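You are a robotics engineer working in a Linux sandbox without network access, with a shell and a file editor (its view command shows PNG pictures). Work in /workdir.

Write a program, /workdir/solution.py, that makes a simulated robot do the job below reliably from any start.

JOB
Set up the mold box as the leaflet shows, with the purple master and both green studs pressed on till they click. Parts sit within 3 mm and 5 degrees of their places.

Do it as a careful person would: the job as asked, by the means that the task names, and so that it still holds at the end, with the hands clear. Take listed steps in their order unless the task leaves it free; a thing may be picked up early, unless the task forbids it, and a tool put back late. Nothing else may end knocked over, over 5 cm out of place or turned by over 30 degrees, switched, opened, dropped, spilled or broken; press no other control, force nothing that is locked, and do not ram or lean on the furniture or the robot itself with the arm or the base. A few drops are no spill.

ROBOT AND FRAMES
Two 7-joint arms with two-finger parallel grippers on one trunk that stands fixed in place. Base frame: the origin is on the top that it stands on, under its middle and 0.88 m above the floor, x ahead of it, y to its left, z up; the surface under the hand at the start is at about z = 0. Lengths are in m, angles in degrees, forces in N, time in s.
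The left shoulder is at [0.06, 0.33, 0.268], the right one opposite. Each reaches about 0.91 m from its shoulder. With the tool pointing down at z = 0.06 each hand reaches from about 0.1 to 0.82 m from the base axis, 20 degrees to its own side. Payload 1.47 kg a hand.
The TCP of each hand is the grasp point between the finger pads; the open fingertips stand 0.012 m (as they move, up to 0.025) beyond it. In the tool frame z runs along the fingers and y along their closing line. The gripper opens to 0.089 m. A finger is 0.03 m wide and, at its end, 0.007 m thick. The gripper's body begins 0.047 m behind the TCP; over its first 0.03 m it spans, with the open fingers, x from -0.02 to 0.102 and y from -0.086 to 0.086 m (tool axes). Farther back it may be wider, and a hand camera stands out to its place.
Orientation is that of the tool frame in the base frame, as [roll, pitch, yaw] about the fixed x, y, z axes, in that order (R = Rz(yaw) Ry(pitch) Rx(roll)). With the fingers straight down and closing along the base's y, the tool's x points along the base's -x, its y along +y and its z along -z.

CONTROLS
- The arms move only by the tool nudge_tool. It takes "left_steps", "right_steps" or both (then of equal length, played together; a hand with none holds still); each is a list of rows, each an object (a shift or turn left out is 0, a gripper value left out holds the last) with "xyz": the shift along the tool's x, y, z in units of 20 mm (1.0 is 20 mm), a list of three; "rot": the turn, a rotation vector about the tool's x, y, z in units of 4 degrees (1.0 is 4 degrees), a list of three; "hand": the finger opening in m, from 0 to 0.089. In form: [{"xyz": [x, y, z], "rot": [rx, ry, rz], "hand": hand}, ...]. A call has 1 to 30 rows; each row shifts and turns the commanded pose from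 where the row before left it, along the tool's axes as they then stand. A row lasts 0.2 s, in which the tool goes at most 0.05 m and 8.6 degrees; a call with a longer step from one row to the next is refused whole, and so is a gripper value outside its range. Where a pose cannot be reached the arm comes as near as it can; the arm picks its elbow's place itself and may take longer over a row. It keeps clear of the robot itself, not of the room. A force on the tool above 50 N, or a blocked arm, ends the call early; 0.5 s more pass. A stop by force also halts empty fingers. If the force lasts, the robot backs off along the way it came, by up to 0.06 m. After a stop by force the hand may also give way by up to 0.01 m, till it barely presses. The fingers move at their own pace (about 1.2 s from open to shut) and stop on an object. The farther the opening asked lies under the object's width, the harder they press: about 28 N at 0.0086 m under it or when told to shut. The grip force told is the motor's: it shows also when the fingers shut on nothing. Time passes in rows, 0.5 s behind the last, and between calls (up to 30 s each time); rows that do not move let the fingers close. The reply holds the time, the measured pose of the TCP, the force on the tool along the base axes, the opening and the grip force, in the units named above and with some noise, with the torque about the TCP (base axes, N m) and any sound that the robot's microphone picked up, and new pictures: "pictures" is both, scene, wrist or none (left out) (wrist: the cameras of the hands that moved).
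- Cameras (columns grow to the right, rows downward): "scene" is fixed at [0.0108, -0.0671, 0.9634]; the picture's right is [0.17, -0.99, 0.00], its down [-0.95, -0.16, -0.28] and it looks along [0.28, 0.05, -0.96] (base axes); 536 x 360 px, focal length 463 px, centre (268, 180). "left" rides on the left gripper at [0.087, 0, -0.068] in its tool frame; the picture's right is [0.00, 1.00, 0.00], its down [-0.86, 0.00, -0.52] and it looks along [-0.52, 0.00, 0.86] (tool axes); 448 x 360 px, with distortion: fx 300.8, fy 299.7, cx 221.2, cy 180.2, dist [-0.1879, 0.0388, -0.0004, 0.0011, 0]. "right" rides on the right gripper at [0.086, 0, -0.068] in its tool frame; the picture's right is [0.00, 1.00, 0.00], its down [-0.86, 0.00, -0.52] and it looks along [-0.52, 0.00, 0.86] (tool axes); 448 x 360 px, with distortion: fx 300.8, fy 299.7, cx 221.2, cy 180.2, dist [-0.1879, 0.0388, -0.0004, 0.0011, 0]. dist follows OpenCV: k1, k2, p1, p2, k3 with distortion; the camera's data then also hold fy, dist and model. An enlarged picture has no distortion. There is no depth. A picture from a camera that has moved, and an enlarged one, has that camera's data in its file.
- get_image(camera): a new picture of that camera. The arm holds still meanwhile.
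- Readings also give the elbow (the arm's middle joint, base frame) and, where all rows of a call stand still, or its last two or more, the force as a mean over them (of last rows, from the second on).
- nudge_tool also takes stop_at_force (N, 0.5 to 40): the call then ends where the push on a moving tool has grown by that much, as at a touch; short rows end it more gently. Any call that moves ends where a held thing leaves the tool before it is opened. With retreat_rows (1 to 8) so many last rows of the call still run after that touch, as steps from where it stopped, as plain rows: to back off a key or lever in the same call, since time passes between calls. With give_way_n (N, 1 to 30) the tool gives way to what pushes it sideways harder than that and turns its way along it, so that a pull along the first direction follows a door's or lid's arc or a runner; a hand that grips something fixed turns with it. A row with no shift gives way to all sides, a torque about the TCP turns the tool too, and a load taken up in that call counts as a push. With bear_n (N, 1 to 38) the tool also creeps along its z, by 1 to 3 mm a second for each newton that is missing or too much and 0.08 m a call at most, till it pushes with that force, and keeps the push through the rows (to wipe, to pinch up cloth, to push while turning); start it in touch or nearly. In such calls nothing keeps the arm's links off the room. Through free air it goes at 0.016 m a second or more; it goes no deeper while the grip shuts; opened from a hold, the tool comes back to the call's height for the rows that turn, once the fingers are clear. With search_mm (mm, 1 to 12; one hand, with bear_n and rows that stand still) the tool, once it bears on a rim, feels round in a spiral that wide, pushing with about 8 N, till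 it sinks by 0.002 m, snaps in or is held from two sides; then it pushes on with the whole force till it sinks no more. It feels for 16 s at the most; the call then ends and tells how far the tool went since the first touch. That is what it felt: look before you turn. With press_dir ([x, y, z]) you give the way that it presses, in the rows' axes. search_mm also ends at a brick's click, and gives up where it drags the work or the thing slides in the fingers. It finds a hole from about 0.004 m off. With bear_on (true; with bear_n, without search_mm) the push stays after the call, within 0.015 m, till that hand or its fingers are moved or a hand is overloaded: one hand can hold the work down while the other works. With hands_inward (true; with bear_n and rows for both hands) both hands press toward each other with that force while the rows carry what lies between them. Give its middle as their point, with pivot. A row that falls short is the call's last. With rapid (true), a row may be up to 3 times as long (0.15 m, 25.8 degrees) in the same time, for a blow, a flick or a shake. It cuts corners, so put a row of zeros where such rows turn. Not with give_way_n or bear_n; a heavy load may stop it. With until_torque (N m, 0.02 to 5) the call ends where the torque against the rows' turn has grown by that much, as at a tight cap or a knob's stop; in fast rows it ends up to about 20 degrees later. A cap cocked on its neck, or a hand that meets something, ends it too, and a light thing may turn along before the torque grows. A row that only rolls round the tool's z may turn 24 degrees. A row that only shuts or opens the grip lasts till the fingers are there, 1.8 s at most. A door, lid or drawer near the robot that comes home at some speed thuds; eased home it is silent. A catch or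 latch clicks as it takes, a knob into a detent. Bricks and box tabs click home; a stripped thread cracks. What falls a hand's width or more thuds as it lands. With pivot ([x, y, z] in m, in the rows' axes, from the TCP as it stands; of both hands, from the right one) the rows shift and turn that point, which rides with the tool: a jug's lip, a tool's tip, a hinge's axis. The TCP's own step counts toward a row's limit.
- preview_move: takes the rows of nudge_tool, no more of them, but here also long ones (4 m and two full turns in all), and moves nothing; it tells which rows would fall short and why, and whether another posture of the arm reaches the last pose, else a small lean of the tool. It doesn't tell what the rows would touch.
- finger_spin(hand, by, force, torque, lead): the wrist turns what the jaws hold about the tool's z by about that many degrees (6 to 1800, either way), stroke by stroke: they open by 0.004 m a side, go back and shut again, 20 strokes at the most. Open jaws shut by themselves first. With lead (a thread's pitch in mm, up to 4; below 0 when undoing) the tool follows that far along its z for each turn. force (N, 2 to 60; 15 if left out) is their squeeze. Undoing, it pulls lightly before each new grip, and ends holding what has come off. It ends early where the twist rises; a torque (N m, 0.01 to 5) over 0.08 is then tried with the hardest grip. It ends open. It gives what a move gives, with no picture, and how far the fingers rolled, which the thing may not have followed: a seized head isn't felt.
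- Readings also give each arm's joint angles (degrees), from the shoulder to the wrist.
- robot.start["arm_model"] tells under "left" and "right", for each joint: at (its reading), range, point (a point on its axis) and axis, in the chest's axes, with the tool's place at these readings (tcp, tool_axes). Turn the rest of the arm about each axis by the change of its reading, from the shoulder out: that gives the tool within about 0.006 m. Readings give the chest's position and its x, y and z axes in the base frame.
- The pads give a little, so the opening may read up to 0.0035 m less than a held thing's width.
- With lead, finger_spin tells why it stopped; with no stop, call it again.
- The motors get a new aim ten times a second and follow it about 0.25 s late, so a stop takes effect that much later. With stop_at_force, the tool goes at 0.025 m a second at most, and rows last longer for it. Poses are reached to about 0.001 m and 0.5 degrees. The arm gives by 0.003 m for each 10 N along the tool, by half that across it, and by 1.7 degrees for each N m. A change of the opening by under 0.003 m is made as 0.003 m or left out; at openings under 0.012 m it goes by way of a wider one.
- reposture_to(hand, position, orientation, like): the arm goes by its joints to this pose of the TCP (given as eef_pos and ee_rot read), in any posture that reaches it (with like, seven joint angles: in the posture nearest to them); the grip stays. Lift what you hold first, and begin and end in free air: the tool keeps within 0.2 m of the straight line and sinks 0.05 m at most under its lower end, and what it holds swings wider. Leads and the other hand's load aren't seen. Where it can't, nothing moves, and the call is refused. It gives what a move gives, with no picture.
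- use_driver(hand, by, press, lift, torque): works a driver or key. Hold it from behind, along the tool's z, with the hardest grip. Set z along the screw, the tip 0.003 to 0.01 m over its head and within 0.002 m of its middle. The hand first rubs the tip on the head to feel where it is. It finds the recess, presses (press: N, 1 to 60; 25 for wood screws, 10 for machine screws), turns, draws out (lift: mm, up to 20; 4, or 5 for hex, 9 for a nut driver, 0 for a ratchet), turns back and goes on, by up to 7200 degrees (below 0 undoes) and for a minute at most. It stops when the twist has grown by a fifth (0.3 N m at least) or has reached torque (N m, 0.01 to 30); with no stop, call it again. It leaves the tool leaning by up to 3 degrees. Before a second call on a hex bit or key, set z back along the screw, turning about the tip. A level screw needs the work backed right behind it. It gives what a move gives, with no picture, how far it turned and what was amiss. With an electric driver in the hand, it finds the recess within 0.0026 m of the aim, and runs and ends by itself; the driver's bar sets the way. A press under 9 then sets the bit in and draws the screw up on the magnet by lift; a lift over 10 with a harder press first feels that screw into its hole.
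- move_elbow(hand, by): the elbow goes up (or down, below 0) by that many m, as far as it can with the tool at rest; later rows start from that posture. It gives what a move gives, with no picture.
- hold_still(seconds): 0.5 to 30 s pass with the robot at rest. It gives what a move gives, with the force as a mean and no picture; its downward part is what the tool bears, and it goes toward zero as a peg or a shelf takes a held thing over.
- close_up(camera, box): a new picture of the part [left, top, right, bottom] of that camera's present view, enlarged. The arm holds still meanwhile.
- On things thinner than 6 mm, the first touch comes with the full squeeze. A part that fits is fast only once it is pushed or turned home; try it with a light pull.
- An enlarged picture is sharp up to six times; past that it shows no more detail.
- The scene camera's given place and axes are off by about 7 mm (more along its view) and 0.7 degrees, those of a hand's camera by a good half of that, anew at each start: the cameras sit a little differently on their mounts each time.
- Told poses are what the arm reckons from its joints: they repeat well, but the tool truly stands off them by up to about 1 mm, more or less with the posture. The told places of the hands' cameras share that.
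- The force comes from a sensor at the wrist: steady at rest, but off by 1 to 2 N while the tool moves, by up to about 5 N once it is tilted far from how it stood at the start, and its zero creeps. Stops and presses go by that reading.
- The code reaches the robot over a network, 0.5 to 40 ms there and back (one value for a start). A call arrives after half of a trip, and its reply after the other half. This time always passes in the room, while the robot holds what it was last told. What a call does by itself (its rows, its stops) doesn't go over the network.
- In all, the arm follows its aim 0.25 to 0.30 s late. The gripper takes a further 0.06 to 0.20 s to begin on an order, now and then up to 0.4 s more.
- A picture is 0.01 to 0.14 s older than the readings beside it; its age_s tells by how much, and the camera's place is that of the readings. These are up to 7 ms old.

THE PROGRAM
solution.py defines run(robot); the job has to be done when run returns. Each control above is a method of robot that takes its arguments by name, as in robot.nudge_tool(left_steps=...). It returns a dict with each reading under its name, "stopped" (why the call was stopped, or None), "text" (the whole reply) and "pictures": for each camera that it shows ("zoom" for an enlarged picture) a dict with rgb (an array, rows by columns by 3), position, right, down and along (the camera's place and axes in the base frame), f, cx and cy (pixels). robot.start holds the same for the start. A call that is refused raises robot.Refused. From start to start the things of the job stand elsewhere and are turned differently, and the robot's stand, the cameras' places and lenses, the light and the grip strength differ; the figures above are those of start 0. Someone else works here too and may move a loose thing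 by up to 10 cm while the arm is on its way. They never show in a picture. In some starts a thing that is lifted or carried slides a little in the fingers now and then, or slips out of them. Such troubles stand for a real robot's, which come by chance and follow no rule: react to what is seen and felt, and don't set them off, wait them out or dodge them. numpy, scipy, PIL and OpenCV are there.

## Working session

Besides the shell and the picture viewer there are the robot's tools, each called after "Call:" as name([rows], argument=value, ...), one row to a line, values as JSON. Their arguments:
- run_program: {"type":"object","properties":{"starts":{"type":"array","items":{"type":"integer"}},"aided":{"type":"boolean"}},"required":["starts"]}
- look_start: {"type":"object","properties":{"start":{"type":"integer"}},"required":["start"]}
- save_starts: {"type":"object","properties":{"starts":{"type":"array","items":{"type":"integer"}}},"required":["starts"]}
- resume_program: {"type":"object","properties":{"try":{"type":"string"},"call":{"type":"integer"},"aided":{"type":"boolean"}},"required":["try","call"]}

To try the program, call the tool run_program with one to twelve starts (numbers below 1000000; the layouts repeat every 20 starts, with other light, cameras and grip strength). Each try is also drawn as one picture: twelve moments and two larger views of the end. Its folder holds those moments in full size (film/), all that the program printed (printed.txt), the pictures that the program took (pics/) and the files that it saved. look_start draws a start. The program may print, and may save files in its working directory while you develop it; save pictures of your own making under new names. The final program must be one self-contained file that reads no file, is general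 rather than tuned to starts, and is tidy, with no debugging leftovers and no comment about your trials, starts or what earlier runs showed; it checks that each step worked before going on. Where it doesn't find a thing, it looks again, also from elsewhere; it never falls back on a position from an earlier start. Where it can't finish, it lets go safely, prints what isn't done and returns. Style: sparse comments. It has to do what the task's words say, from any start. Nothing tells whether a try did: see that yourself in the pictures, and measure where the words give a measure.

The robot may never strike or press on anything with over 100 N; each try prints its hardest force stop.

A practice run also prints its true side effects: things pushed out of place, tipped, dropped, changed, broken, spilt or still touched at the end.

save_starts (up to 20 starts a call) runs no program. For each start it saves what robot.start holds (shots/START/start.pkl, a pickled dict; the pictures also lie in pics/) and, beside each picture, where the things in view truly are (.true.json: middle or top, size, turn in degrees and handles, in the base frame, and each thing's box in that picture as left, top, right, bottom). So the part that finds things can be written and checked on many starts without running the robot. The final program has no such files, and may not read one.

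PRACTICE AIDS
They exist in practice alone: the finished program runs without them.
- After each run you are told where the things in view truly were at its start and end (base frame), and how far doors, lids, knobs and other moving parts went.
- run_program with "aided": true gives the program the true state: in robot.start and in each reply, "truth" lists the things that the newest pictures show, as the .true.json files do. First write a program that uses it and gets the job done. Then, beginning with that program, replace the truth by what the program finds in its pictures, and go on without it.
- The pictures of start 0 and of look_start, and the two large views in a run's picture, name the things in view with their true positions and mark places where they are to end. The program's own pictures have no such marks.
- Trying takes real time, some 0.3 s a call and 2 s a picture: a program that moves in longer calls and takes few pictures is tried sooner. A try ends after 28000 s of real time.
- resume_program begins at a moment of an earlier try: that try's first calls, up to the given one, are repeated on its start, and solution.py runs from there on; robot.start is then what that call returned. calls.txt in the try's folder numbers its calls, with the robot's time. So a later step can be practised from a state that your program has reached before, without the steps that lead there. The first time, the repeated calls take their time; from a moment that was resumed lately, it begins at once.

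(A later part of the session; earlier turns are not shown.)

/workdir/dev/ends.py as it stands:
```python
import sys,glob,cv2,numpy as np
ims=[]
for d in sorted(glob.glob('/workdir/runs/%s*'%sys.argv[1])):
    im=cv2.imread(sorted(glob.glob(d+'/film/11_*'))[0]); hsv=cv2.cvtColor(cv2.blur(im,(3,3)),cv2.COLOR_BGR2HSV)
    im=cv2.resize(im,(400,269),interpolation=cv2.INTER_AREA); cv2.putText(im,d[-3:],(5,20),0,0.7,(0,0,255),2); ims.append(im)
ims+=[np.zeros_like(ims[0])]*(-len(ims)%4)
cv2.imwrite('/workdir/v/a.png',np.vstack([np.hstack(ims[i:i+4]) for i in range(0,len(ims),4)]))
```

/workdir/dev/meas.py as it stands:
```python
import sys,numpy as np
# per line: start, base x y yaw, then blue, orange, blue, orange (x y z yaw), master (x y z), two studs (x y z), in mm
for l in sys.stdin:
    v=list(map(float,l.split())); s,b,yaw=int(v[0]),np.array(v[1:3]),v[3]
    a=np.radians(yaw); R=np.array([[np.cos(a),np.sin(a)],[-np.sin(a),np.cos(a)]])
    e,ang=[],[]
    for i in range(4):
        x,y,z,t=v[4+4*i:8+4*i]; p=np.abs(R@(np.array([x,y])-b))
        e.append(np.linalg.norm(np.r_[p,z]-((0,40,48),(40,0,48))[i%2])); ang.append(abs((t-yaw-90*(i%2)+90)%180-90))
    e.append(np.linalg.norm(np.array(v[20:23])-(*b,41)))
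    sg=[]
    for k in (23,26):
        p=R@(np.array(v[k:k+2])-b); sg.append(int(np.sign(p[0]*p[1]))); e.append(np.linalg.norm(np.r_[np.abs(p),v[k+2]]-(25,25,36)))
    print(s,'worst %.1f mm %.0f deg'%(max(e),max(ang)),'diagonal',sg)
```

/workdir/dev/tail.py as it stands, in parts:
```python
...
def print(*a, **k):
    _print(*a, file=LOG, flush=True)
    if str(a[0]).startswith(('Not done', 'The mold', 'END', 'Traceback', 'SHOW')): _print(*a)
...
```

View /workdir/v/a.png

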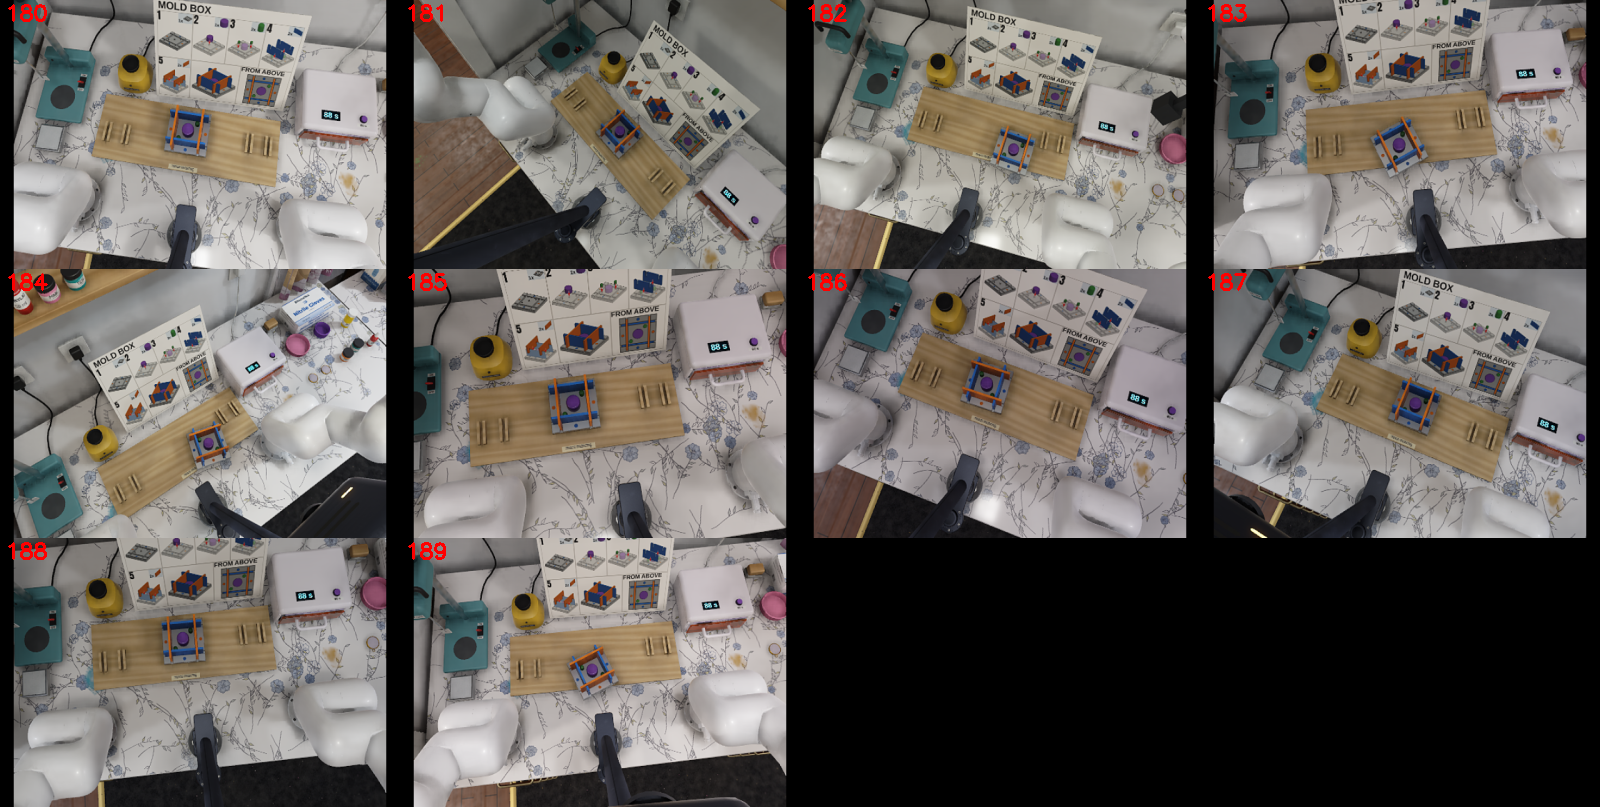

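Call:
run_program(starts=[190,191,192,193,194,195,196,197,198,199])

```text
start 190: the program ran to its end; ended at 496 s after 347 calls; force stops 0; side effects: none; picture: runs/051_start190/film.png
truly, at the start (base frame, m): grooved base middle [0.231, 0.007, 0.022], turned 83.0 degrees; blue wall middle [0.263, 0.267, 0.036], turned -2.0 degrees; orange wall middle [0.281, -0.184, 0.036], turned -2.0 degrees; blue wall middle [0.261, 0.207, 0.036], turned -2.0 degrees; orange wall middle [0.279, -0.244, 0.036], turned -2.0 degrees; paperweight master middle [0.282, -0.309, 0.014], turned -1.0 degrees; locating stud middle [0.298, -0.151, 0.016], turned 93.0 degrees; ultraviolet lamp middle [0.418, -0.42, 0.048], turned -90.0 degrees; ultraviolet lamp start button middle [0.368, -0.485, 0.1], slid to -0.0 (shut 0.0, open 0.003); paint shaker rubber cup middle [0.453, 0.23, 0.082], slid to -0.0 (shut 0.0, open 0.004); ultraviolet lamp tray middle [0.375, -0.42, 0.019], slid to 0.0 (shut 0.0, open 0.13); ultraviolet lamp plug middle [0.672, -0.52, 0.24], turned -90.0 degrees; mold box leaflet middle [0.516, -0.067, 0.133], turned -91.0 degrees; paint shaker middle [0.453, 0.23, 0.035], turned -90.0 degrees; ultraviolet lamp cord middle [0.625, -0.497, 0.061]; mold making board middle [0.274, 0.012, 0.01], turned -92.0 degrees
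truly, at the end (base frame, m): grooved base middle [0.231, 0.007, 0.022], turned 83.0 degrees; blue wall middle [0.271, 0.002, 0.048], turned 83.0 degrees; orange wall middle [0.226, -0.033, 0.048], turned -7.0 degrees; blue wall middle [0.191, 0.012, 0.048], turned -97.0 degrees; orange wall middle [0.235, 0.047, 0.048], turned -7.0 degrees; paperweight master middle [0.231, 0.007, 0.041], turned -180.0 degrees; locating stud middle [0.253, -0.022, 0.036], turned 66.0 degrees; locating stud middle [0.209, 0.035, 0.036], turned -62.0 degrees; ink bottle middle [0.568, -0.35, 0.578], turned -110.0 degrees; ink bottle middle [0.569, -0.304, 0.578], turned -58.0 degrees; ink bottle middle [0.565, -0.397, 0.578], turned -108.0 degrees; ink bottle middle [0.567, -0.252, 0.578], turned -100.0 degrees; ink bottle middle [0.567, -0.445, 0.578], turned -112.0 degrees; ink bottle middle [0.566, -0.493, 0.578], turned -91.0 degrees; resin stirrer head middle [0.396, 0.45, 0.299], slid to 0.0 (shut 0.0, open 0.11)
truly, parts that move: ultraviolet lamp start button slides from 0 (shut) to 3 (open) mm: -0 at the start, -0 to -0 on the way, -0 at the end; paint shaker rubber cup slides from 0 (shut) to 4 (open) mm: -0 at the start, -0 to -0 on the way, -0 at the end; ultraviolet lamp tray slides from 0 (shut) to 130 (open) mm: 0 at the start, 0 to 0 on the way, 0 at the end; resin stirrer head slides from 0 (shut) to 110 (open) mm: 0 at the start, 0 to 0 on the way, 0 at the end; resin stirrer paddle turns from 0 (shut) to 360 (open) degrees: 0 at the start, 0 to 0 on the way, 0 at the end; resin stirrer power switch turns from 0 (shut) to 40 (open) degrees: -0 at the start, -0 to -0 on the way, -0 at the end; resin bench first stack first drawer slides from 0 (shut) to 380 (open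) mm: 0 at the start, 0 to 0 on the way, 0 at the end; resin bench first stack second drawer slides from 0 (shut) to 380 (open) mm: 0 at the start, 0 to 0 on the way, 0 at the end
The mold box is set up.

start 191: the program ran to its end; ended at 630 s after 412 calls; force stops 0; side effects: none; picture: runs/051_start191/film.png
truly, at the start (base frame, m): grooved base middle [0.302, 0.001, 0.022], turned -4.0 degrees; blue wall middle [0.26, 0.351, 0.036], turned -2.0 degrees; orange wall middle [0.276, -0.1, 0.036], turned -2.0 degrees; blue wall middle [0.258, 0.291, 0.036], turned -2.0 degrees; orange wall middle [0.274, -0.16, 0.036], turned -2.0 degrees; paperweight master middle [0.191, -0.01, 0.023], turned 98.0 degrees; locating stud middle [0.344, 0.182, 0.016], turned 112.0 degrees; locating stud middle [0.181, 0.074, 0.016], turned 75.0 degrees; mold box leaflet middle [0.498, 0.026, 0.133], turned -89.0 degrees; paint shaker rubber cup middle [0.453, 0.33, 0.082], slid to -0.0 (shut 0.0, open 0.004); mold making board middle [0.27, 0.096, 0.01], turned -92.0 degrees; ultraviolet lamp middle [0.418, -0.32, 0.048], turned -90.0 degrees; paint shaker plug middle [0.673, 0.25, 0.24], turned -90.0 degrees; ultraviolet lamp start button middle [0.368, -0.385, 0.1], slid to -0.0 (shut 0.0, open 0.003); paint shaker middle [0.453, 0.33, 0.035], turned -90.0 degrees; ultraviolet lamp tray middle [0.375, -0.32, 0.019], slid to 0.0 (shut 0.0, open 0.13)
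truly, at the end (base frame, m): grooved base middle [0.302, -0.001, 0.022], turned -3.0 degrees; blue wall middle [0.304, 0.039, 0.048], turned 177.0 degrees; orange wall middle [0.342, -0.002, 0.048], turned 87.0 degrees; blue wall middle [0.3, -0.041, 0.048], turned -3.0 degrees; orange wall middle [0.262, 0.001, 0.048], turned 87.0 degrees; paperweight master middle [0.302, -0.001, 0.041], turned -80.0 degrees; locating stud middle [0.329, 0.023, 0.036], turned -151.0 degrees; locating stud middle [0.275, -0.026, 0.036], turned 110.0 degrees; ink bottle middle [0.567, -0.345, 0.578], turned -112.0 degrees; ink bottle middle [0.565, -0.297, 0.578], turned -108.0 degrees; ink bottle middle [0.566, -0.393, 0.578], turned -91.0 degrees; ink bottle middle [0.568, -0.25, 0.578], turned -110.0 degrees; ink bottle middle [0.569, -0.204, 0.578], turned -58.0 degrees; ink bottle middle [0.567, -0.152, 0.578], turned -100.0 degrees
truly, parts that move: paint shaker rubber cup slides from 0 (shut) to 4 (open) mm: -0 at the start, -0 to -0 on the way, -0 at the end; ultraviolet lamp start button slides from 0 (shut) to 3 (open) mm: -0 at the start, -0 to -0 on the way, -0 at the end; ultraviolet lamp tray slides from 0 (shut) to 130 (open) mm: 0 at the start, 0 to 0 on the way, 0 at the end; resin stirrer power switch turns from 0 (shut) to 40 (open) degrees: -0 at the start, -0 to -0 on the way, -0 at the end; resin stirrer paddle turns from 0 (shut) to 360 (open) degrees: 0 at the start, 0 to 0 on the way, 0 at the end; resin bench first stack first drawer slides from 0 (shut) to 380 (open) mm: 0 at the start, 0 to 0 on the way, 0 at the end
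Setback: the fingers missed the master
Setback: the master is not where it was
Setback: the master is not where it was
Setback: the stud slipped out of the fingers
The mold box is set up.

start 192: the program ran to its end; ended at 551 s after 376 calls; force stops 0; side effects: none; picture: runs/051_start192/film.png
truly, at the start (base frame, m): grooved base middle [0.269, -0.043, 0.022], turned -85.0 degrees; blue wall middle [0.213, 0.208, 0.036], turned 5.0 degrees; orange wall middle [0.284, -0.238, 0.036], turned 5.0 degrees; blue wall middle [0.218, 0.148, 0.036], turned 5.0 degrees; orange wall middle [0.289, -0.297, 0.036], turned 5.0 degrees; locating stud middle [0.276, 0.079, 0.016], turned 78.0 degrees; locating stud middle [0.281, -0.268, 0.016], turned -19.0 degrees; paint shaker plug middle [0.673, 0.1, 0.24], turned -90.0 degrees; mold box leaflet middle [0.504, -0.115, 0.133], turned -92.0 degrees; paint shaker rubber cup middle [0.453, 0.18, 0.082], slid to -0.0 (shut 0.0, open 0.004); ultraviolet lamp middle [0.418, -0.47, 0.048], turned -90.0 degrees; ultraviolet lamp start button middle [0.368, -0.535, 0.1], slid to -0.0 (shut 0.0, open 0.003); paint shaker cord middle [0.627, 0.117, 0.062]; paint shaker middle [0.453, 0.18, 0.035], turned -90.0 degrees; ultraviolet lamp tray middle [0.375, -0.47, 0.019], slid to 0.0 (shut 0.0, open 0.13); mold making board middle [0.254, -0.045, 0.01], turned -85.0 degrees
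truly, at the end (base frame, m): grooved base middle [0.269, -0.043, 0.022], turned -85.0 degrees; blue wall middle [0.308, -0.04, 0.048], turned -85.0 degrees; orange wall middle [0.271, -0.083, 0.048], turned 5.0 degrees; blue wall middle [0.228, -0.047, 0.048], turned -85.0 degrees; orange wall middle [0.264, -0.003, 0.048], turned -175.0 degrees; paperweight master middle [0.269, -0.043, 0.041], turned 73.0 degrees; locating stud middle [0.241, -0.02, 0.036], turned 93.0 degrees; locating stud middle [0.296, -0.067, 0.036], turned -89.0 degrees; ink bottle middle [0.567, -0.302, 0.578], turned -100.0 degrees; ink bottle middle [0.569, -0.353, 0.578], turned -58.0 degrees; ink bottle middle [0.568, -0.4, 0.578], turned -110.0 degrees; ink bottle middle [0.565, -0.447, 0.578], turned -108.0 degrees; ink bottle middle [0.567, -0.495, 0.578], turned -112.0 degrees; ink bottle middle [0.567, -0.543, 0.578], turned -91.0 degrees
truly, parts that move: paint shaker rubber cup slides from 0 (shut) to 4 (open) mm: -0 at the start, -0 to -0 on the way, -0 at the end; ultraviolet lamp start button slides from 0 (shut) to 3 (open) mm: -0 at the start, -0 to -0 on the way, -0 at the end; ultraviolet lamp tray slides from 0 (shut) to 130 (open) mm: 0 at the start, 0 to 0 on the way, 0 at the end; resin stirrer paddle turns from 0 (shut) to 360 (open) degrees: 0 at the start, 0 to 0 on the way, 0 at the end; resin stirrer power switch turns from 0 (shut) to 40 (open) degrees: -0 at the start, -0 to -0 on the way, -0 at the end; resin bench first stack first drawer slides from 0 (shut) to 380 (open) mm: 0 at the start, 0 to 0 on the way, 0 at the end
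Setback: the stud is not where it was
Setback: the stud is not where it was
The mold box is set up.

start 193: the program ran to its end; ended at 535 s after 377 calls; force stops 0; side effects: none; picture: runs/051_start193/film.png
truly, at the start (base frame, m): grooved base middle [0.178, 0.125, 0.022], turned 11.0 degrees; blue wall middle [0.232, 0.32, 0.036], turned 3.0 degrees; orange wall middle [0.287, -0.128, 0.036], turned 3.0 degrees; blue wall middle [0.234, 0.26, 0.036], turned 3.0 degrees; orange wall middle [0.29, -0.188, 0.036], turned 3.0 degrees; paperweight master middle [0.199, 0.006, 0.023], turned -37.0 degrees; locating stud middle [0.305, 0.172, 0.016], turned -117.0 degrees; locating stud middle [0.176, -0.135, 0.016], turned 108.0 degrees; paint shaker plug middle [0.673, 0.2, 0.24], turned -90.0 degrees; mold box leaflet middle [0.519, -0.02, 0.133], turned -87.0 degrees; paint shaker rubber cup middle [0.453, 0.28, 0.082], slid to -0.0 (shut 0.0, open 0.004); paint shaker middle [0.453, 0.28, 0.035], turned -90.0 degrees; resin stirrer head middle [0.396, 0.5, 0.299], slid to 0.0 (shut 0.0, open 0.11); resin stirrer plug middle [0.673, 0.4, 0.24], turned -90.0 degrees; ultraviolet lamp middle [0.418, -0.37, 0.048], turned -90.0 degrees; paint shaker cord middle [0.627, 0.217, 0.062]
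truly, at the end (base frame, m): grooved base middle [0.212, 0.124, 0.022], turned 14.0 degrees; blue wall middle [0.221, 0.085, 0.048], turned 14.0 degrees; orange wall middle [0.173, 0.114, 0.048], turned 104.0 degrees; blue wall middle [0.202, 0.163, 0.048], turned 14.0 degrees; orange wall middle [0.25, 0.133, 0.048], turned 104.0 degrees; paperweight master middle [0.212, 0.124, 0.041], turned -8.0 degrees; locating stud middle [0.23, 0.155, 0.036], turned 177.0 degrees; locating stud middle [0.193, 0.093, 0.036], turned -79.0 degrees; ink bottle middle [0.565, -0.347, 0.578], turned -108.0 degrees; ink bottle middle [0.568, -0.3, 0.578], turned -110.0 degrees; ink bottle middle [0.567, -0.395, 0.578], turned -112.0 degrees; ink bottle middle [0.569, -0.254, 0.578], turned -58.0 degrees; ink bottle middle [0.566, -0.443, 0.578], turned -91.0 degrees; ink bottle middle [0.567, -0.202, 0.578], turned -100.0 degrees; resin stirrer head middle [0.396, 0.5, 0.299], slid to 0.0 (shut 0.0, open 0.11)
truly, parts that move: paint shaker rubber cup slides from 0 (shut) to 4 (open) mm: -0 at the start, -0 to -0 on the way, -0 at the end; resin stirrer head slides from 0 (shut) to 110 (open) mm: 0 at the start, 0 to 0 on the way, 0 at the end; resin stirrer paddle turns from 0 (shut) to 360 (open) degrees: 0 at the start, 0 to 0 on the way, 0 at the end; ultraviolet lamp tray slides from 0 (shut) to 130 (open) mm: 0 at the start, 0 to 0 on the way, 0 at the end; ultraviolet lamp start button slides from 0 (shut) to 3 (open) mm: -0 at the start, -0 to -0 on the way, -0 at the end; resin stirrer power switch turns from 0 (shut) to 40 (open) degrees: -0 at the start, -0 to -0 on the way, -0 at the end
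Setback: the fingers missed the stud
Setback: the stud is not where it was
Setback: the orange wall is not where it was
Setback: the orange wall is not where it was
The mold box is set up.

start 194: the program ran to its end; ended at 757 s after 492 calls; force stops 0; side effects: none; picture: runs/051_start194/film.png
truly, at the start (base frame, m): grooved base middle [0.295, 0.099, 0.022], turned -91.0 degrees; blue wall middle [0.262, 0.355, 0.036], turned -1.0 degrees; orange wall middle [0.292, -0.095, 0.036], turned -1.0 degrees; blue wall middle [0.262, 0.295, 0.036], turned -1.0 degrees; orange wall middle [0.291, -0.155, 0.036], turned -1.0 degrees; paperweight master middle [0.171, 0.026, 0.021], turned 74.0 degrees; locating stud middle [0.331, 0.192, 0.016], turned 12.0 degrees; locating stud middle [0.254, 0.324, 0.016], turned 32.0 degrees; paint shaker plug middle [0.673, 0.25, 0.24], turned -90.0 degrees; paint shaker rubber cup middle [0.453, 0.33, 0.082], slid to -0.0 (shut 0.0, open 0.004); paint shaker middle [0.453, 0.33, 0.035], turned -90.0 degrees; paint shaker cord middle [0.627, 0.267, 0.062]; mold box leaflet middle [0.528, 0.03, 0.133], turned -87.0 degrees; resin stirrer plug middle [0.673, 0.45, 0.24], turned -90.0 degrees; ultraviolet lamp middle [0.418, -0.32, 0.048], turned -90.0 degrees; ultraviolet lamp start button middle [0.368, -0.385, 0.1], slid to -0.0 (shut 0.0, open 0.003)
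truly, at the end (base frame, m): grooved base middle [0.295, 0.1, 0.022], turned -91.0 degrees; blue wall middle [0.336, 0.1, 0.048], turned 89.0 degrees; orange wall middle [0.295, 0.06, 0.048], turned -1.0 degrees; blue wall middle [0.256, 0.1, 0.048], turned 89.0 degrees; orange wall middle [0.296, 0.14, 0.048], turned 0.0 degrees; paperweight master middle [0.295, 0.1, 0.041], turned 43.0 degrees; locating stud middle [0.27, 0.126, 0.036], turned -131.0 degrees; locating stud middle [0.32, 0.074, 0.036], turned 155.0 degrees; ink bottle middle [0.565, -0.297, 0.578], turned -108.0 degrees; ink bottle middle [0.567, -0.345, 0.578], turned -112.0 degrees; ink bottle middle [0.566, -0.393, 0.578], turned -91.0 degrees; ink bottle middle [0.568, -0.25, 0.578], turned -110.0 degrees; ink bottle middle [0.569, -0.204, 0.578], turned -58.0 degrees; ink bottle middle [0.567, -0.152, 0.578], turned -100.0 degrees
truly, parts that move: paint shaker rubber cup slides from 0 (shut) to 4 (open) mm: -0 at the start, -0 to -0 on the way, -0 at the end; ultraviolet lamp start button slides from 0 (shut) to 3 (open) mm: -0 at the start, -0 to -0 on the way, -0 at the end; ultraviolet lamp tray slides from 0 (shut) to 130 (open) mm: 0 at the start, 0 to 0 on the way, 0 at the end; resin stirrer power switch turns from 0 (shut) to 40 (open) degrees: -0 at the start, -0 to -0 on the way, -0 at the end; resin stirrer paddle turns from 0 (shut) to 360 (open) degrees: 0 at the start, 0 to 0 on the way, 0 at the end
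Setback: the stud slipped out of the fingers
Setback: the blue wall slipped out of the fingers
Setback: that was no blue wall
The mold box is set up.

start 195: the program ran to its end; ended at 464 s after 331 calls; force stops 0; side effects: none; picture: runs/051_start195/film.png
truly, at the start (base frame, m): grooved base middle [0.238, -0.059, 0.022], turned 91.0 degrees; blue wall middle [0.26, 0.305, 0.036], turned -1.0 degrees; orange wall middle [0.285, -0.146, 0.036], turned -1.0 degrees; blue wall middle [0.259, 0.245, 0.036], turned -1.0 degrees; orange wall middle [0.284, -0.206, 0.036], turned -1.0 degrees; paperweight master middle [0.179, 0.075, 0.023], turned -129.0 degrees; locating stud middle [0.356, -0.071, 0.016], turned 30.0 degrees; locating stud middle [0.328, 0.201, 0.016], turned -4.0 degrees; ultraviolet lamp start button middle [0.368, -0.435, 0.1], slid to -0.0 (shut 0.0, open 0.003); ultraviolet lamp middle [0.418, -0.37, 0.048], turned -90.0 degrees; mold box leaflet middle [0.52, -0.013, 0.133], turned -88.0 degrees; ultraviolet lamp tray middle [0.375, -0.37, 0.019], slid to 0.0 (shut 0.0, open 0.13); ultraviolet lamp plug middle [0.673, -0.47, 0.24], turned -90.0 degrees; paint shaker plug middle [0.673, 0.2, 0.24], turned -90.0 degrees; mold making board middle [0.275, 0.05, 0.01], turned -91.0 degrees; paint shaker rubber cup middle [0.453, 0.28, 0.082], slid to -0.0 (shut 0.0, open 0.004)
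truly, at the end (base frame, m): grooved base middle [0.238, -0.059, 0.022], turned 91.0 degrees; blue wall middle [0.278, -0.059, 0.048], turned -90.0 degrees; orange wall middle [0.238, -0.099, 0.048], turned 1.0 degrees; blue wall middle [0.198, -0.059, 0.048], turned -90.0 degrees; orange wall middle [0.238, -0.019, 0.048], turned 0.0 degrees; paperweight master middle [0.238, -0.059, 0.041], turned -158.0 degrees; locating stud middle [0.212, -0.034, 0.036], turned 50.0 degrees; locating stud middle [0.264, -0.085, 0.036], turned 78.0 degrees; ink bottle middle [0.565, -0.347, 0.578], turned -108.0 degrees; ink bottle middle [0.568, -0.3, 0.578], turned -110.0 degrees; ink bottle middle [0.567, -0.395, 0.578], turned -112.0 degrees; ink bottle middle [0.569, -0.253, 0.578], turned -58.0 degrees; ink bottle middle [0.567, -0.443, 0.578], turned -91.0 degrees; ink bottle middle [0.567, -0.202, 0.578], turned -100.0 degrees
truly, parts that move: ultraviolet lamp start button slides from 0 (shut) to 3 (open) mm: -0 at the start, -0 to -0 on the way, -0 at the end; ultraviolet lamp tray slides from 0 (shut) to 130 (open) mm: 0 at the start, 0 to 0 on the way, 0 at the end; paint shaker rubber cup slides from 0 (shut) to 4 (open) mm: -0 at the start, -0 to -0 on the way, -0 at the end; resin stirrer power switch turns from 0 (shut) to 40 (open) degrees: -0 at the start, -0 to -0 on the way, -0 at the end; resin stirrer paddle turns from 0 (shut) to 360 (open) degrees: 0 at the start, 0 to 0 on the way, 0 at the end
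The mold box is set up.

start 196: the program ran to its end; ended at 500 s after 357 calls; force stops 0; side effects: none; picture: runs/051_start196/film.png
truly, at the start (base frame, m): grooved base middle [0.168, 0.1, 0.022], turned -86.0 degrees; blue wall middle [0.215, 0.345, 0.036], turned 0.0 degrees; orange wall middle [0.249, -0.105, 0.036], turned 0.0 degrees; blue wall middle [0.215, 0.285, 0.036], turned 0.0 degrees; orange wall middle [0.249, -0.165, 0.036], turned 0.0 degrees; paperweight master middle [0.257, -0.03, 0.023], turned 97.0 degrees; locating stud middle [0.269, 0.23, 0.016], turned -63.0 degrees; paint shaker rubber cup middle [0.403, 0.33, 0.082], slid to -0.0 (shut 0.0, open 0.004); paint shaker plug middle [0.623, 0.25, 0.24], turned -90.0 degrees; paint shaker middle [0.403, 0.33, 0.035], turned -90.0 degrees; paint shaker cord middle [0.577, 0.267, 0.062]; resin stirrer head middle [0.347, 0.55, 0.299], slid to 0.0 (shut 0.0, open 0.11); mold box leaflet middle [0.46, 0.041, 0.133], turned -90.0 degrees; resin stirrer paddle middle [0.298, 0.55, 0.184], turned to 0.0 degrees (shut 0.0, open 360.0); resin stirrer cord middle [0.572, 0.466, 0.061]; resin stirrer power switch middle [0.349, 0.498, 0.035], turned to -0.0 degrees (shut 0.0, open 40.0)
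truly, at the end (base frame, m): grooved base middle [0.183, 0.099, 0.022], turned -86.0 degrees; blue wall middle [0.223, 0.102, 0.048], turned 94.0 degrees; orange wall middle [0.186, 0.06, 0.048], turned -175.0 degrees; blue wall middle [0.143, 0.096, 0.048], turned 94.0 degrees; orange wall middle [0.18, 0.139, 0.048], turned 4.0 degrees; paperweight master middle [0.183, 0.099, 0.041], turned 96.0 degrees; locating stud middle [0.156, 0.123, 0.036], turned -49.0 degrees; locating stud middle [0.21, 0.076, 0.036], turned -108.0 degrees; ink bottle middle [0.517, -0.345, 0.578], turned -112.0 degrees; ink bottle middle [0.515, -0.297, 0.578], turned -108.0 degrees; ink bottle middle [0.516, -0.393, 0.578], turned -91.0 degrees; ink bottle middle [0.518, -0.25, 0.578], turned -110.0 degrees; ink bottle middle [0.519, -0.204, 0.578], turned -58.0 degrees; ink bottle middle [0.517, -0.152, 0.578], turned -100.0 degrees
truly, parts that move: paint shaker rubber cup slides from 0 (shut) to 4 (open) mm: -0 at the start, -0 to -0 on the way, -0 at the end; resin stirrer head slides from 0 (shut) to 110 (open) mm: 0 at the start, 0 to 0 on the way, 0 at the end; resin stirrer paddle turns from 0 (shut) to 360 (open) degrees: 0 at the start, 0 to 0 on the way, 0 at the end; resin stirrer power switch turns from 0 (shut) to 40 (open) degrees: -0 at the start, -0 to -0 on the way, -0 at the end; ultraviolet lamp start button slides from 0 (shut) to 3 (open) mm: -0 at the start, -0 to -0 on the way, -0 at the end; ultraviolet lamp tray slides from 0 (shut) to 130 (open) mm: 0 at the start, 0 to 0 on the way, 0 at the end; resin bench first stack first drawer slides from 0 (shut) to 380 (open) mm: 0 at the start, 0 to 0 on the way, 0 at the end
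The mold box is set up.

start 197: the program ran to its end; ended at 515 s after 352 calls; force stops 0; side effects: none; picture: runs/051_start197/film.png
truly, at the start (base frame, m): grooved base middle [0.274, 0.112, 0.022], turned -92.0 degrees; blue wall middle [0.248, 0.368, 0.036], turned -2.0 degrees; orange wall middle [0.266, -0.083, 0.036], turned -2.0 degrees; blue wall middle [0.246, 0.308, 0.036], turned -2.0 degrees; orange wall middle [0.264, -0.143, 0.036], turned -2.0 degrees; paperweight master middle [0.314, -0.045, 0.023], turned 6.0 degrees; locating stud middle [0.292, 0.002, 0.016], turned -25.0 degrees; paint shaker rubber cup middle [0.453, 0.33, 0.082], slid to -0.0 (shut 0.0, open 0.004); paint shaker plug middle [0.673, 0.25, 0.24], turned -90.0 degrees; resin stirrer head middle [0.396, 0.55, 0.299], slid to 0.0 (shut 0.0, open 0.11); paint shaker middle [0.453, 0.33, 0.035], turned -90.0 degrees; mold box leaflet middle [0.525, 0.045, 0.133], turned -89.0 degrees; ink bottle middle [0.567, -0.152, 0.578], turned -100.0 degrees; ink bottle middle [0.569, -0.203, 0.578], turned -58.0 degrees; resin stirrer paddle middle [0.348, 0.55, 0.184], turned to 0.0 degrees (shut 0.0, open 360.0); ink bottle middle [0.568, -0.25, 0.578], turned -110.0 degrees
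truly, at the end (base frame, m): grooved base middle [0.275, 0.112, 0.022], turned -92.0 degrees; blue wall middle [0.314, 0.111, 0.048], turned -92.0 degrees; orange wall middle [0.273, 0.072, 0.048], turned -2.0 degrees; blue wall middle [0.234, 0.114, 0.048], turned 88.0 degrees; orange wall middle [0.276, 0.152, 0.048], turned -2.0 degrees; paperweight master middle [0.275, 0.112, 0.041], turned 22.0 degrees; locating stud middle [0.299, 0.086, 0.036], turned -67.0 degrees; locating stud middle [0.25, 0.139, 0.036], turned -68.0 degrees; ink bottle middle [0.567, -0.345, 0.578], turned -112.0 degrees; ink bottle middle [0.565, -0.297, 0.578], turned -108.0 degrees; ink bottle middle [0.567, -0.393, 0.578], turned -91.0 degrees; ink bottle middle [0.568, -0.25, 0.578], turned -110.0 degrees; ink bottle middle [0.569, -0.203, 0.578], turned -58.0 degrees; ink bottle middle [0.567, -0.152, 0.578], turned -100.0 degrees
truly, parts that move: paint shaker rubber cup slides from 0 (shut) to 4 (open) mm: -0 at the start, -0 to -0 on the way, -0 at the end; resin stirrer head slides from 0 (shut) to 110 (open) mm: 0 at the start, 0 to 0 on the way, 0 at the end; resin stirrer paddle turns from 0 (shut) to 360 (open) degrees: 0 at the start, 0 to 0 on the way, 0 at the end; resin stirrer power switch turns from 0 (shut) to 40 (open) degrees: -0 at the start, -0 to -0 on the way, -0 at the end; ultraviolet lamp tray slides from 0 (shut) to 130 (open) mm: 0 at the start, 0 to 0 on the way, 0 at the end; resin bench first stack first drawer slides from 0 (shut) to 380 (open) mm: 0 at the start, 0 to 0 on the way, 0 at the end; ultraviolet lamp start button slides from 0 (shut) to 3 (open) mm: -0 at the start, -0 to -0 on the way, -0 at the end
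The mold box is set up.

start 198: the program ran to its end; ended at 493 s after 346 calls; force stops 0; side effects: none; picture: runs/051_start198/film.png
truly, at the start (base frame, m): grooved base middle [0.31, 0.018, 0.022], turned 17.0 degrees; blue wall middle [0.265, 0.245, 0.036], turned 0.0 degrees; orange wall middle [0.299, -0.205, 0.036], turned 0.0 degrees; blue wall middle [0.265, 0.185, 0.036], turned 0.0 degrees; orange wall middle [0.299, -0.265, 0.036], turned 0.0 degrees; paperweight master middle [0.188, -0.2, 0.023], turned -56.0 degrees; locating stud middle [0.165, 0.243, 0.009], turned -173.0 degrees; locating stud middle [0.232, -0.148, 0.016], turned 65.0 degrees; paint shaker rubber cup middle [0.453, 0.23, 0.082], slid to -0.0 (shut 0.0, open 0.004); mold box leaflet middle [0.505, -0.07, 0.133], turned -90.0 degrees; paint shaker plug middle [0.673, 0.15, 0.24], turned -90.0 degrees; ultraviolet lamp middle [0.418, -0.42, 0.048], turned -90.0 degrees; paint shaker middle [0.453, 0.23, 0.035], turned -90.0 degrees; resin stirrer head middle [0.396, 0.45, 0.299], slid to 0.0 (shut 0.0, open 0.11); ultraviolet lamp start button middle [0.368, -0.485, 0.1], slid to -0.0 (shut 0.0, open 0.003); mold making board middle [0.285, -0.01, 0.01], turned -90.0 degrees
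truly, at the end (base frame, m): grooved base middle [0.31, 0.018, 0.022], turned 17.0 degrees; blue wall middle [0.321, -0.021, 0.048], turned 17.0 degrees; orange wall middle [0.272, 0.005, 0.048], turned -73.0 degrees; blue wall middle [0.298, 0.056, 0.048], turned 17.0 degrees; orange wall middle [0.348, 0.03, 0.048], turned 107.0 degrees; paperweight master middle [0.31, 0.018, 0.041], turned -41.0 degrees; locating stud middle [0.293, -0.014, 0.036], turned -4.0 degrees; locating stud middle [0.327, 0.05, 0.036], turned -133.0 degrees; ink bottle middle [0.568, -0.35, 0.578], turned -110.0 degrees; ink bottle middle [0.569, -0.304, 0.578], turned -58.0 degrees; ink bottle middle [0.565, -0.397, 0.578], turned -108.0 degrees; ink bottle middle [0.567, -0.252, 0.578], turned -100.0 degrees; ink bottle middle [0.567, -0.445, 0.578], turned -112.0 degrees; ink bottle middle [0.566, -0.493, 0.578], turned -91.0 degrees; resin stirrer head middle [0.396, 0.45, 0.299], slid to 0.0 (shut 0.0, open 0.11)
truly, parts that move: paint shaker rubber cup slides from 0 (shut) to 4 (open) mm: -0 at the start, -0 to -0 on the way, -0 at the end; resin stirrer head slides from 0 (shut) to 110 (open) mm: 0 at the start, 0 to 0 on the way, 0 at the end; ultraviolet lamp start button slides from 0 (shut) to 3 (open) mm: -0 at the start, -0 to -0 on the way, -0 at the end; ultraviolet lamp tray slides from 0 (shut) to 130 (open) mm: 0 at the start, 0 to 0 on the way, 0 at the end; resin stirrer paddle turns from 0 (shut) to 360 (open) degrees: 0 at the start, 0 to 0 on the way, 0 at the end; resin stirrer power switch turns from 0 (shut) to 40 (open) degrees: -0 at the start, -0 to -0 on the way, -0 at the end; resin bench first stack first drawer slides from 0 (shut) to 380 (open)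 mm: 0 at the start, 0 to 0 on the way, 0 at the end; resin bench first stack second drawer slides from 0 (shut) to 380 (open) mm: 0 at the start, 0 to 0 on the way, 0 at the end
The mold box is set up.

start 199: the program ran to its end; ended at 516 s after 354 calls; force stops 0; side effects: none; picture: runs/051_start199/film.png
truly, at the start (base frame, m): grooved base middle [0.229, 0.046, 0.022], turned -109.0 degrees; blue wall middle [0.215, 0.295, 0.036], turned 0.0 degrees; orange wall middle [0.249, -0.155, 0.036], turned 0.0 degrees; blue wall middle [0.215, 0.235, 0.036], turned 0.0 degrees; orange wall middle [0.249, -0.215, 0.036], turned 0.0 degrees; paperweight master middle [0.191, -0.104, 0.023], turned 111.0 degrees; locating stud middle [0.203, 0.212, 0.016], turned -104.0 degrees; locating stud middle [0.343, -0.113, 0.007], turned 25.0 degrees; mold box leaflet middle [0.455, -0.02, 0.133], turned -90.0 degrees; paint shaker plug middle [0.623, 0.2, 0.24], turned -90.0 degrees; paint shaker rubber cup middle [0.403, 0.28, 0.082], slid to -0.0 (shut 0.0, open 0.004); ultraviolet lamp middle [0.368, -0.37, 0.048], turned -90.0 degrees; paint shaker middle [0.403, 0.28, 0.035], turned -90.0 degrees; paint shaker cord middle [0.577, 0.217, 0.062]; mold making board middle [0.235, 0.04, 0.01], turned -90.0 degrees; ultraviolet lamp tray middle [0.325, -0.37, 0.019], slid to 0.0 (shut 0.0, open 0.13)
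truly, at the end (base frame, m): grooved base middle [0.229, 0.047, 0.022], turned -109.0 degrees; blue wall middle [0.267, 0.034, 0.048], turned 71.0 degrees; orange wall middle [0.217, 0.009, 0.048], turned -19.0 degrees; blue wall middle [0.192, 0.06, 0.048], turned 71.0 degrees; orange wall middle [0.243, 0.085, 0.048], turned -19.0 degrees; paperweight master middle [0.229, 0.047, 0.041], turned 170.0 degrees; locating stud middle [0.213, 0.079, 0.036], turned -51.0 degrees; locating stud middle [0.245, 0.014, 0.036], turned 71.0 degrees; ink bottle middle [0.515, -0.347, 0.578], turned -108.0 degrees; ink bottle middle [0.518, -0.3, 0.578], turned -110.0 degrees; ink bottle middle [0.517, -0.395, 0.578], turned -112.0 degrees; ink bottle middle [0.519, -0.254, 0.578], turned -58.0 degrees; ink bottle middle [0.516, -0.443, 0.578], turned -91.0 degrees; ink bottle middle [0.517, -0.202, 0.578], turned -100.0 degrees
truly, parts that move: paint shaker rubber cup slides from 0 (shut) to 4 (open) mm: -0 at the start, -0 to -0 on the way, -0 at the end; ultraviolet lamp tray slides from 0 (shut) to 130 (open) mm: 0 at the start, 0 to 0 on the way, 0 at the end; resin stirrer paddle turns from 0 (shut) to 360 (open) degrees: 0 at the start, 0 to 0 on the way, 0 at the end; resin stirrer power switch turns from 0 (shut) to 40 (open) degrees: -0 at the start, -0 to -0 on the way, -0 at the end; resin bench first stack first drawer slides from 0 (shut) to 380 (open) mm: 0 at the start, 0 to 0 on the way, 0 at the end; ultraviolet lamp start button slides from 0 (shut) to 3 (open) mm: -0 at the start, -0 to -0 on the way, -0 at the end
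Setback: the stud slipped out of the fingers
The mold box is set up.
```

```bash
cd /workdir/dev; python3 meas.py <<'E'
190 231 7 83 271 2 48 83 226 -33 48 -7 191 12 48 -97 235 47 48 -7 231 7 41 253 -22 36 209 35 36
191 302 -1 -3 304 39 48 177 342 -2 48 87 300 -41 48 -3 262 1 48 87 302 -1 41 329 23 36 275 -26 36
192 269 -43 -85 308 -40 48 -85 271 -83 48 5 228 -47 48 -85 264 -3 48 -175 269 -43 41 241 -20 36 296 -67 36
193 212 124 14 221 85 48 14 173 114 48 104 202 163 48 14 250 133 48 104 212 124 41 230 155 36 193 93 36
194 295 100 -91 336 100 48 89 295 60 48 -1 256 100 48 89 296 140 48 0 295 100 41 270 126 36 320 74 36
195 238 -59 91 278 -59 48 -90 238 -99 48 1 198 -59 48 -90 238 -19 48 0 238 -59 41 212 -34 36 264 -85 36
196 183 99 -86 223 102 48 94 186 60 48 -175 143 96 48 94 180 139 48 4 183 99 41 156 123 36 210 76 36
197 275 112 -92 314 111 48 -92 273 72 48 -2 234 114 48 88 276 152 48 -2 275 112 41 299 86 36 250 139 36
198 310 18 17 321 -21 48 17 272 5 48 -73 298 56 48 17 348 30 48 107 310 18 41 293 -14 36 327 50 36
199 229 47 -109 267 34 48 71 217 9 48 -19 192 60 48 71 243 85 48 -19 229 47 41 213 79 36 245 14 36
E
python3 ends.py 051; python3 -c "
import cv2; i=cv2.imread('/workdir/v/a.png'); cv2.imwrite('/workdir/v/a.png',cv2.resize(i,None,fx=0.75,fy=0.75,interpolation=cv2.INTER_AREA))"
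cd ../runs; echo slips $(cat 05[01]*/printed.txt | grep -c slipped) in $(grep -l slipped 05[01]*/printed.txt | wc -l); echo missed $(cat 05[01]*/printed.txt | grep -c missed) in $(grep -l missed 05[01]*/printed.txt | wc -l); echo relook $(grep -l -E "not where|that was no" 05[01]*/printed.txt | wc -l); md5sum ../solution.py 051_start199/solution.py 050_start180/solution.py
```

```text
190 worst 1.2 mm 0 deg diagonal [1, 1]
191 worst 1.5 mm 0 deg diagonal [1, 1]
192 worst 1.5 mm 0 deg diagonal [1, 1]
193 worst 1.1 mm 0 deg diagonal [1, 1]
194 worst 1.2 mm 1 deg diagonal [1, 1]
195 worst 1.5 mm 1 deg diagonal [1, 1]
196 worst 0.9 mm 1 deg diagonal [1, 1]
197 worst 1.4 mm 0 deg diagonal [1, 1]
198 worst 1.3 mm 0 deg diagonal [1, 1]
199 worst 1.3 mm 0 deg diagonal [1, 1]
slips 11 in 7
missed 3 in 3
relook 4
3fcf69524876adcb6c473a0540fe8f29  ../solution.py
3fcf69524876adcb6c473a0540fe8f29  051_start199/solution.py
3fcf69524876adcb6c473a0540fe8f29  050_start180/solution.py
```

View /workdir/v/a.png

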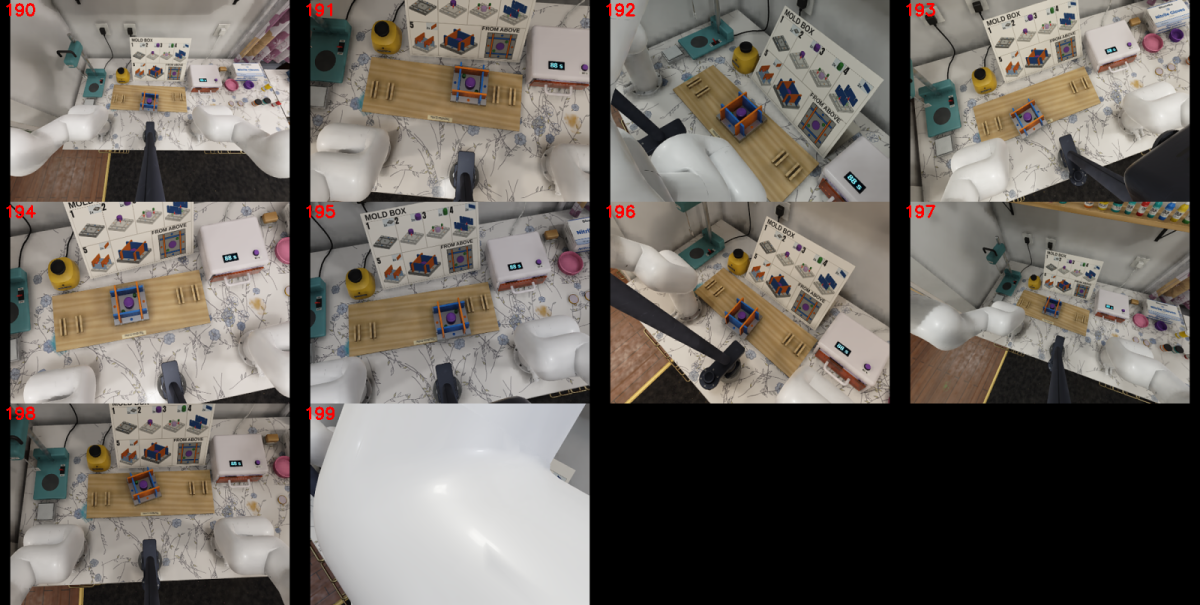

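```bash
cd /workdir && md5sum solution.py && wc -l solution.py && python3 -c "import ast;ast.parse(open('solution.py').read());print('parses')" && grep -nE "open\(|pickle|imread|imwrite|np\.load|truth" solution.py; ls
```

```text
3fcf69524876adcb6c473a0540fe8f29  solution.py
1786 solution.py
parses
dev
pics
runs
shots
solution.py
start0
v
```

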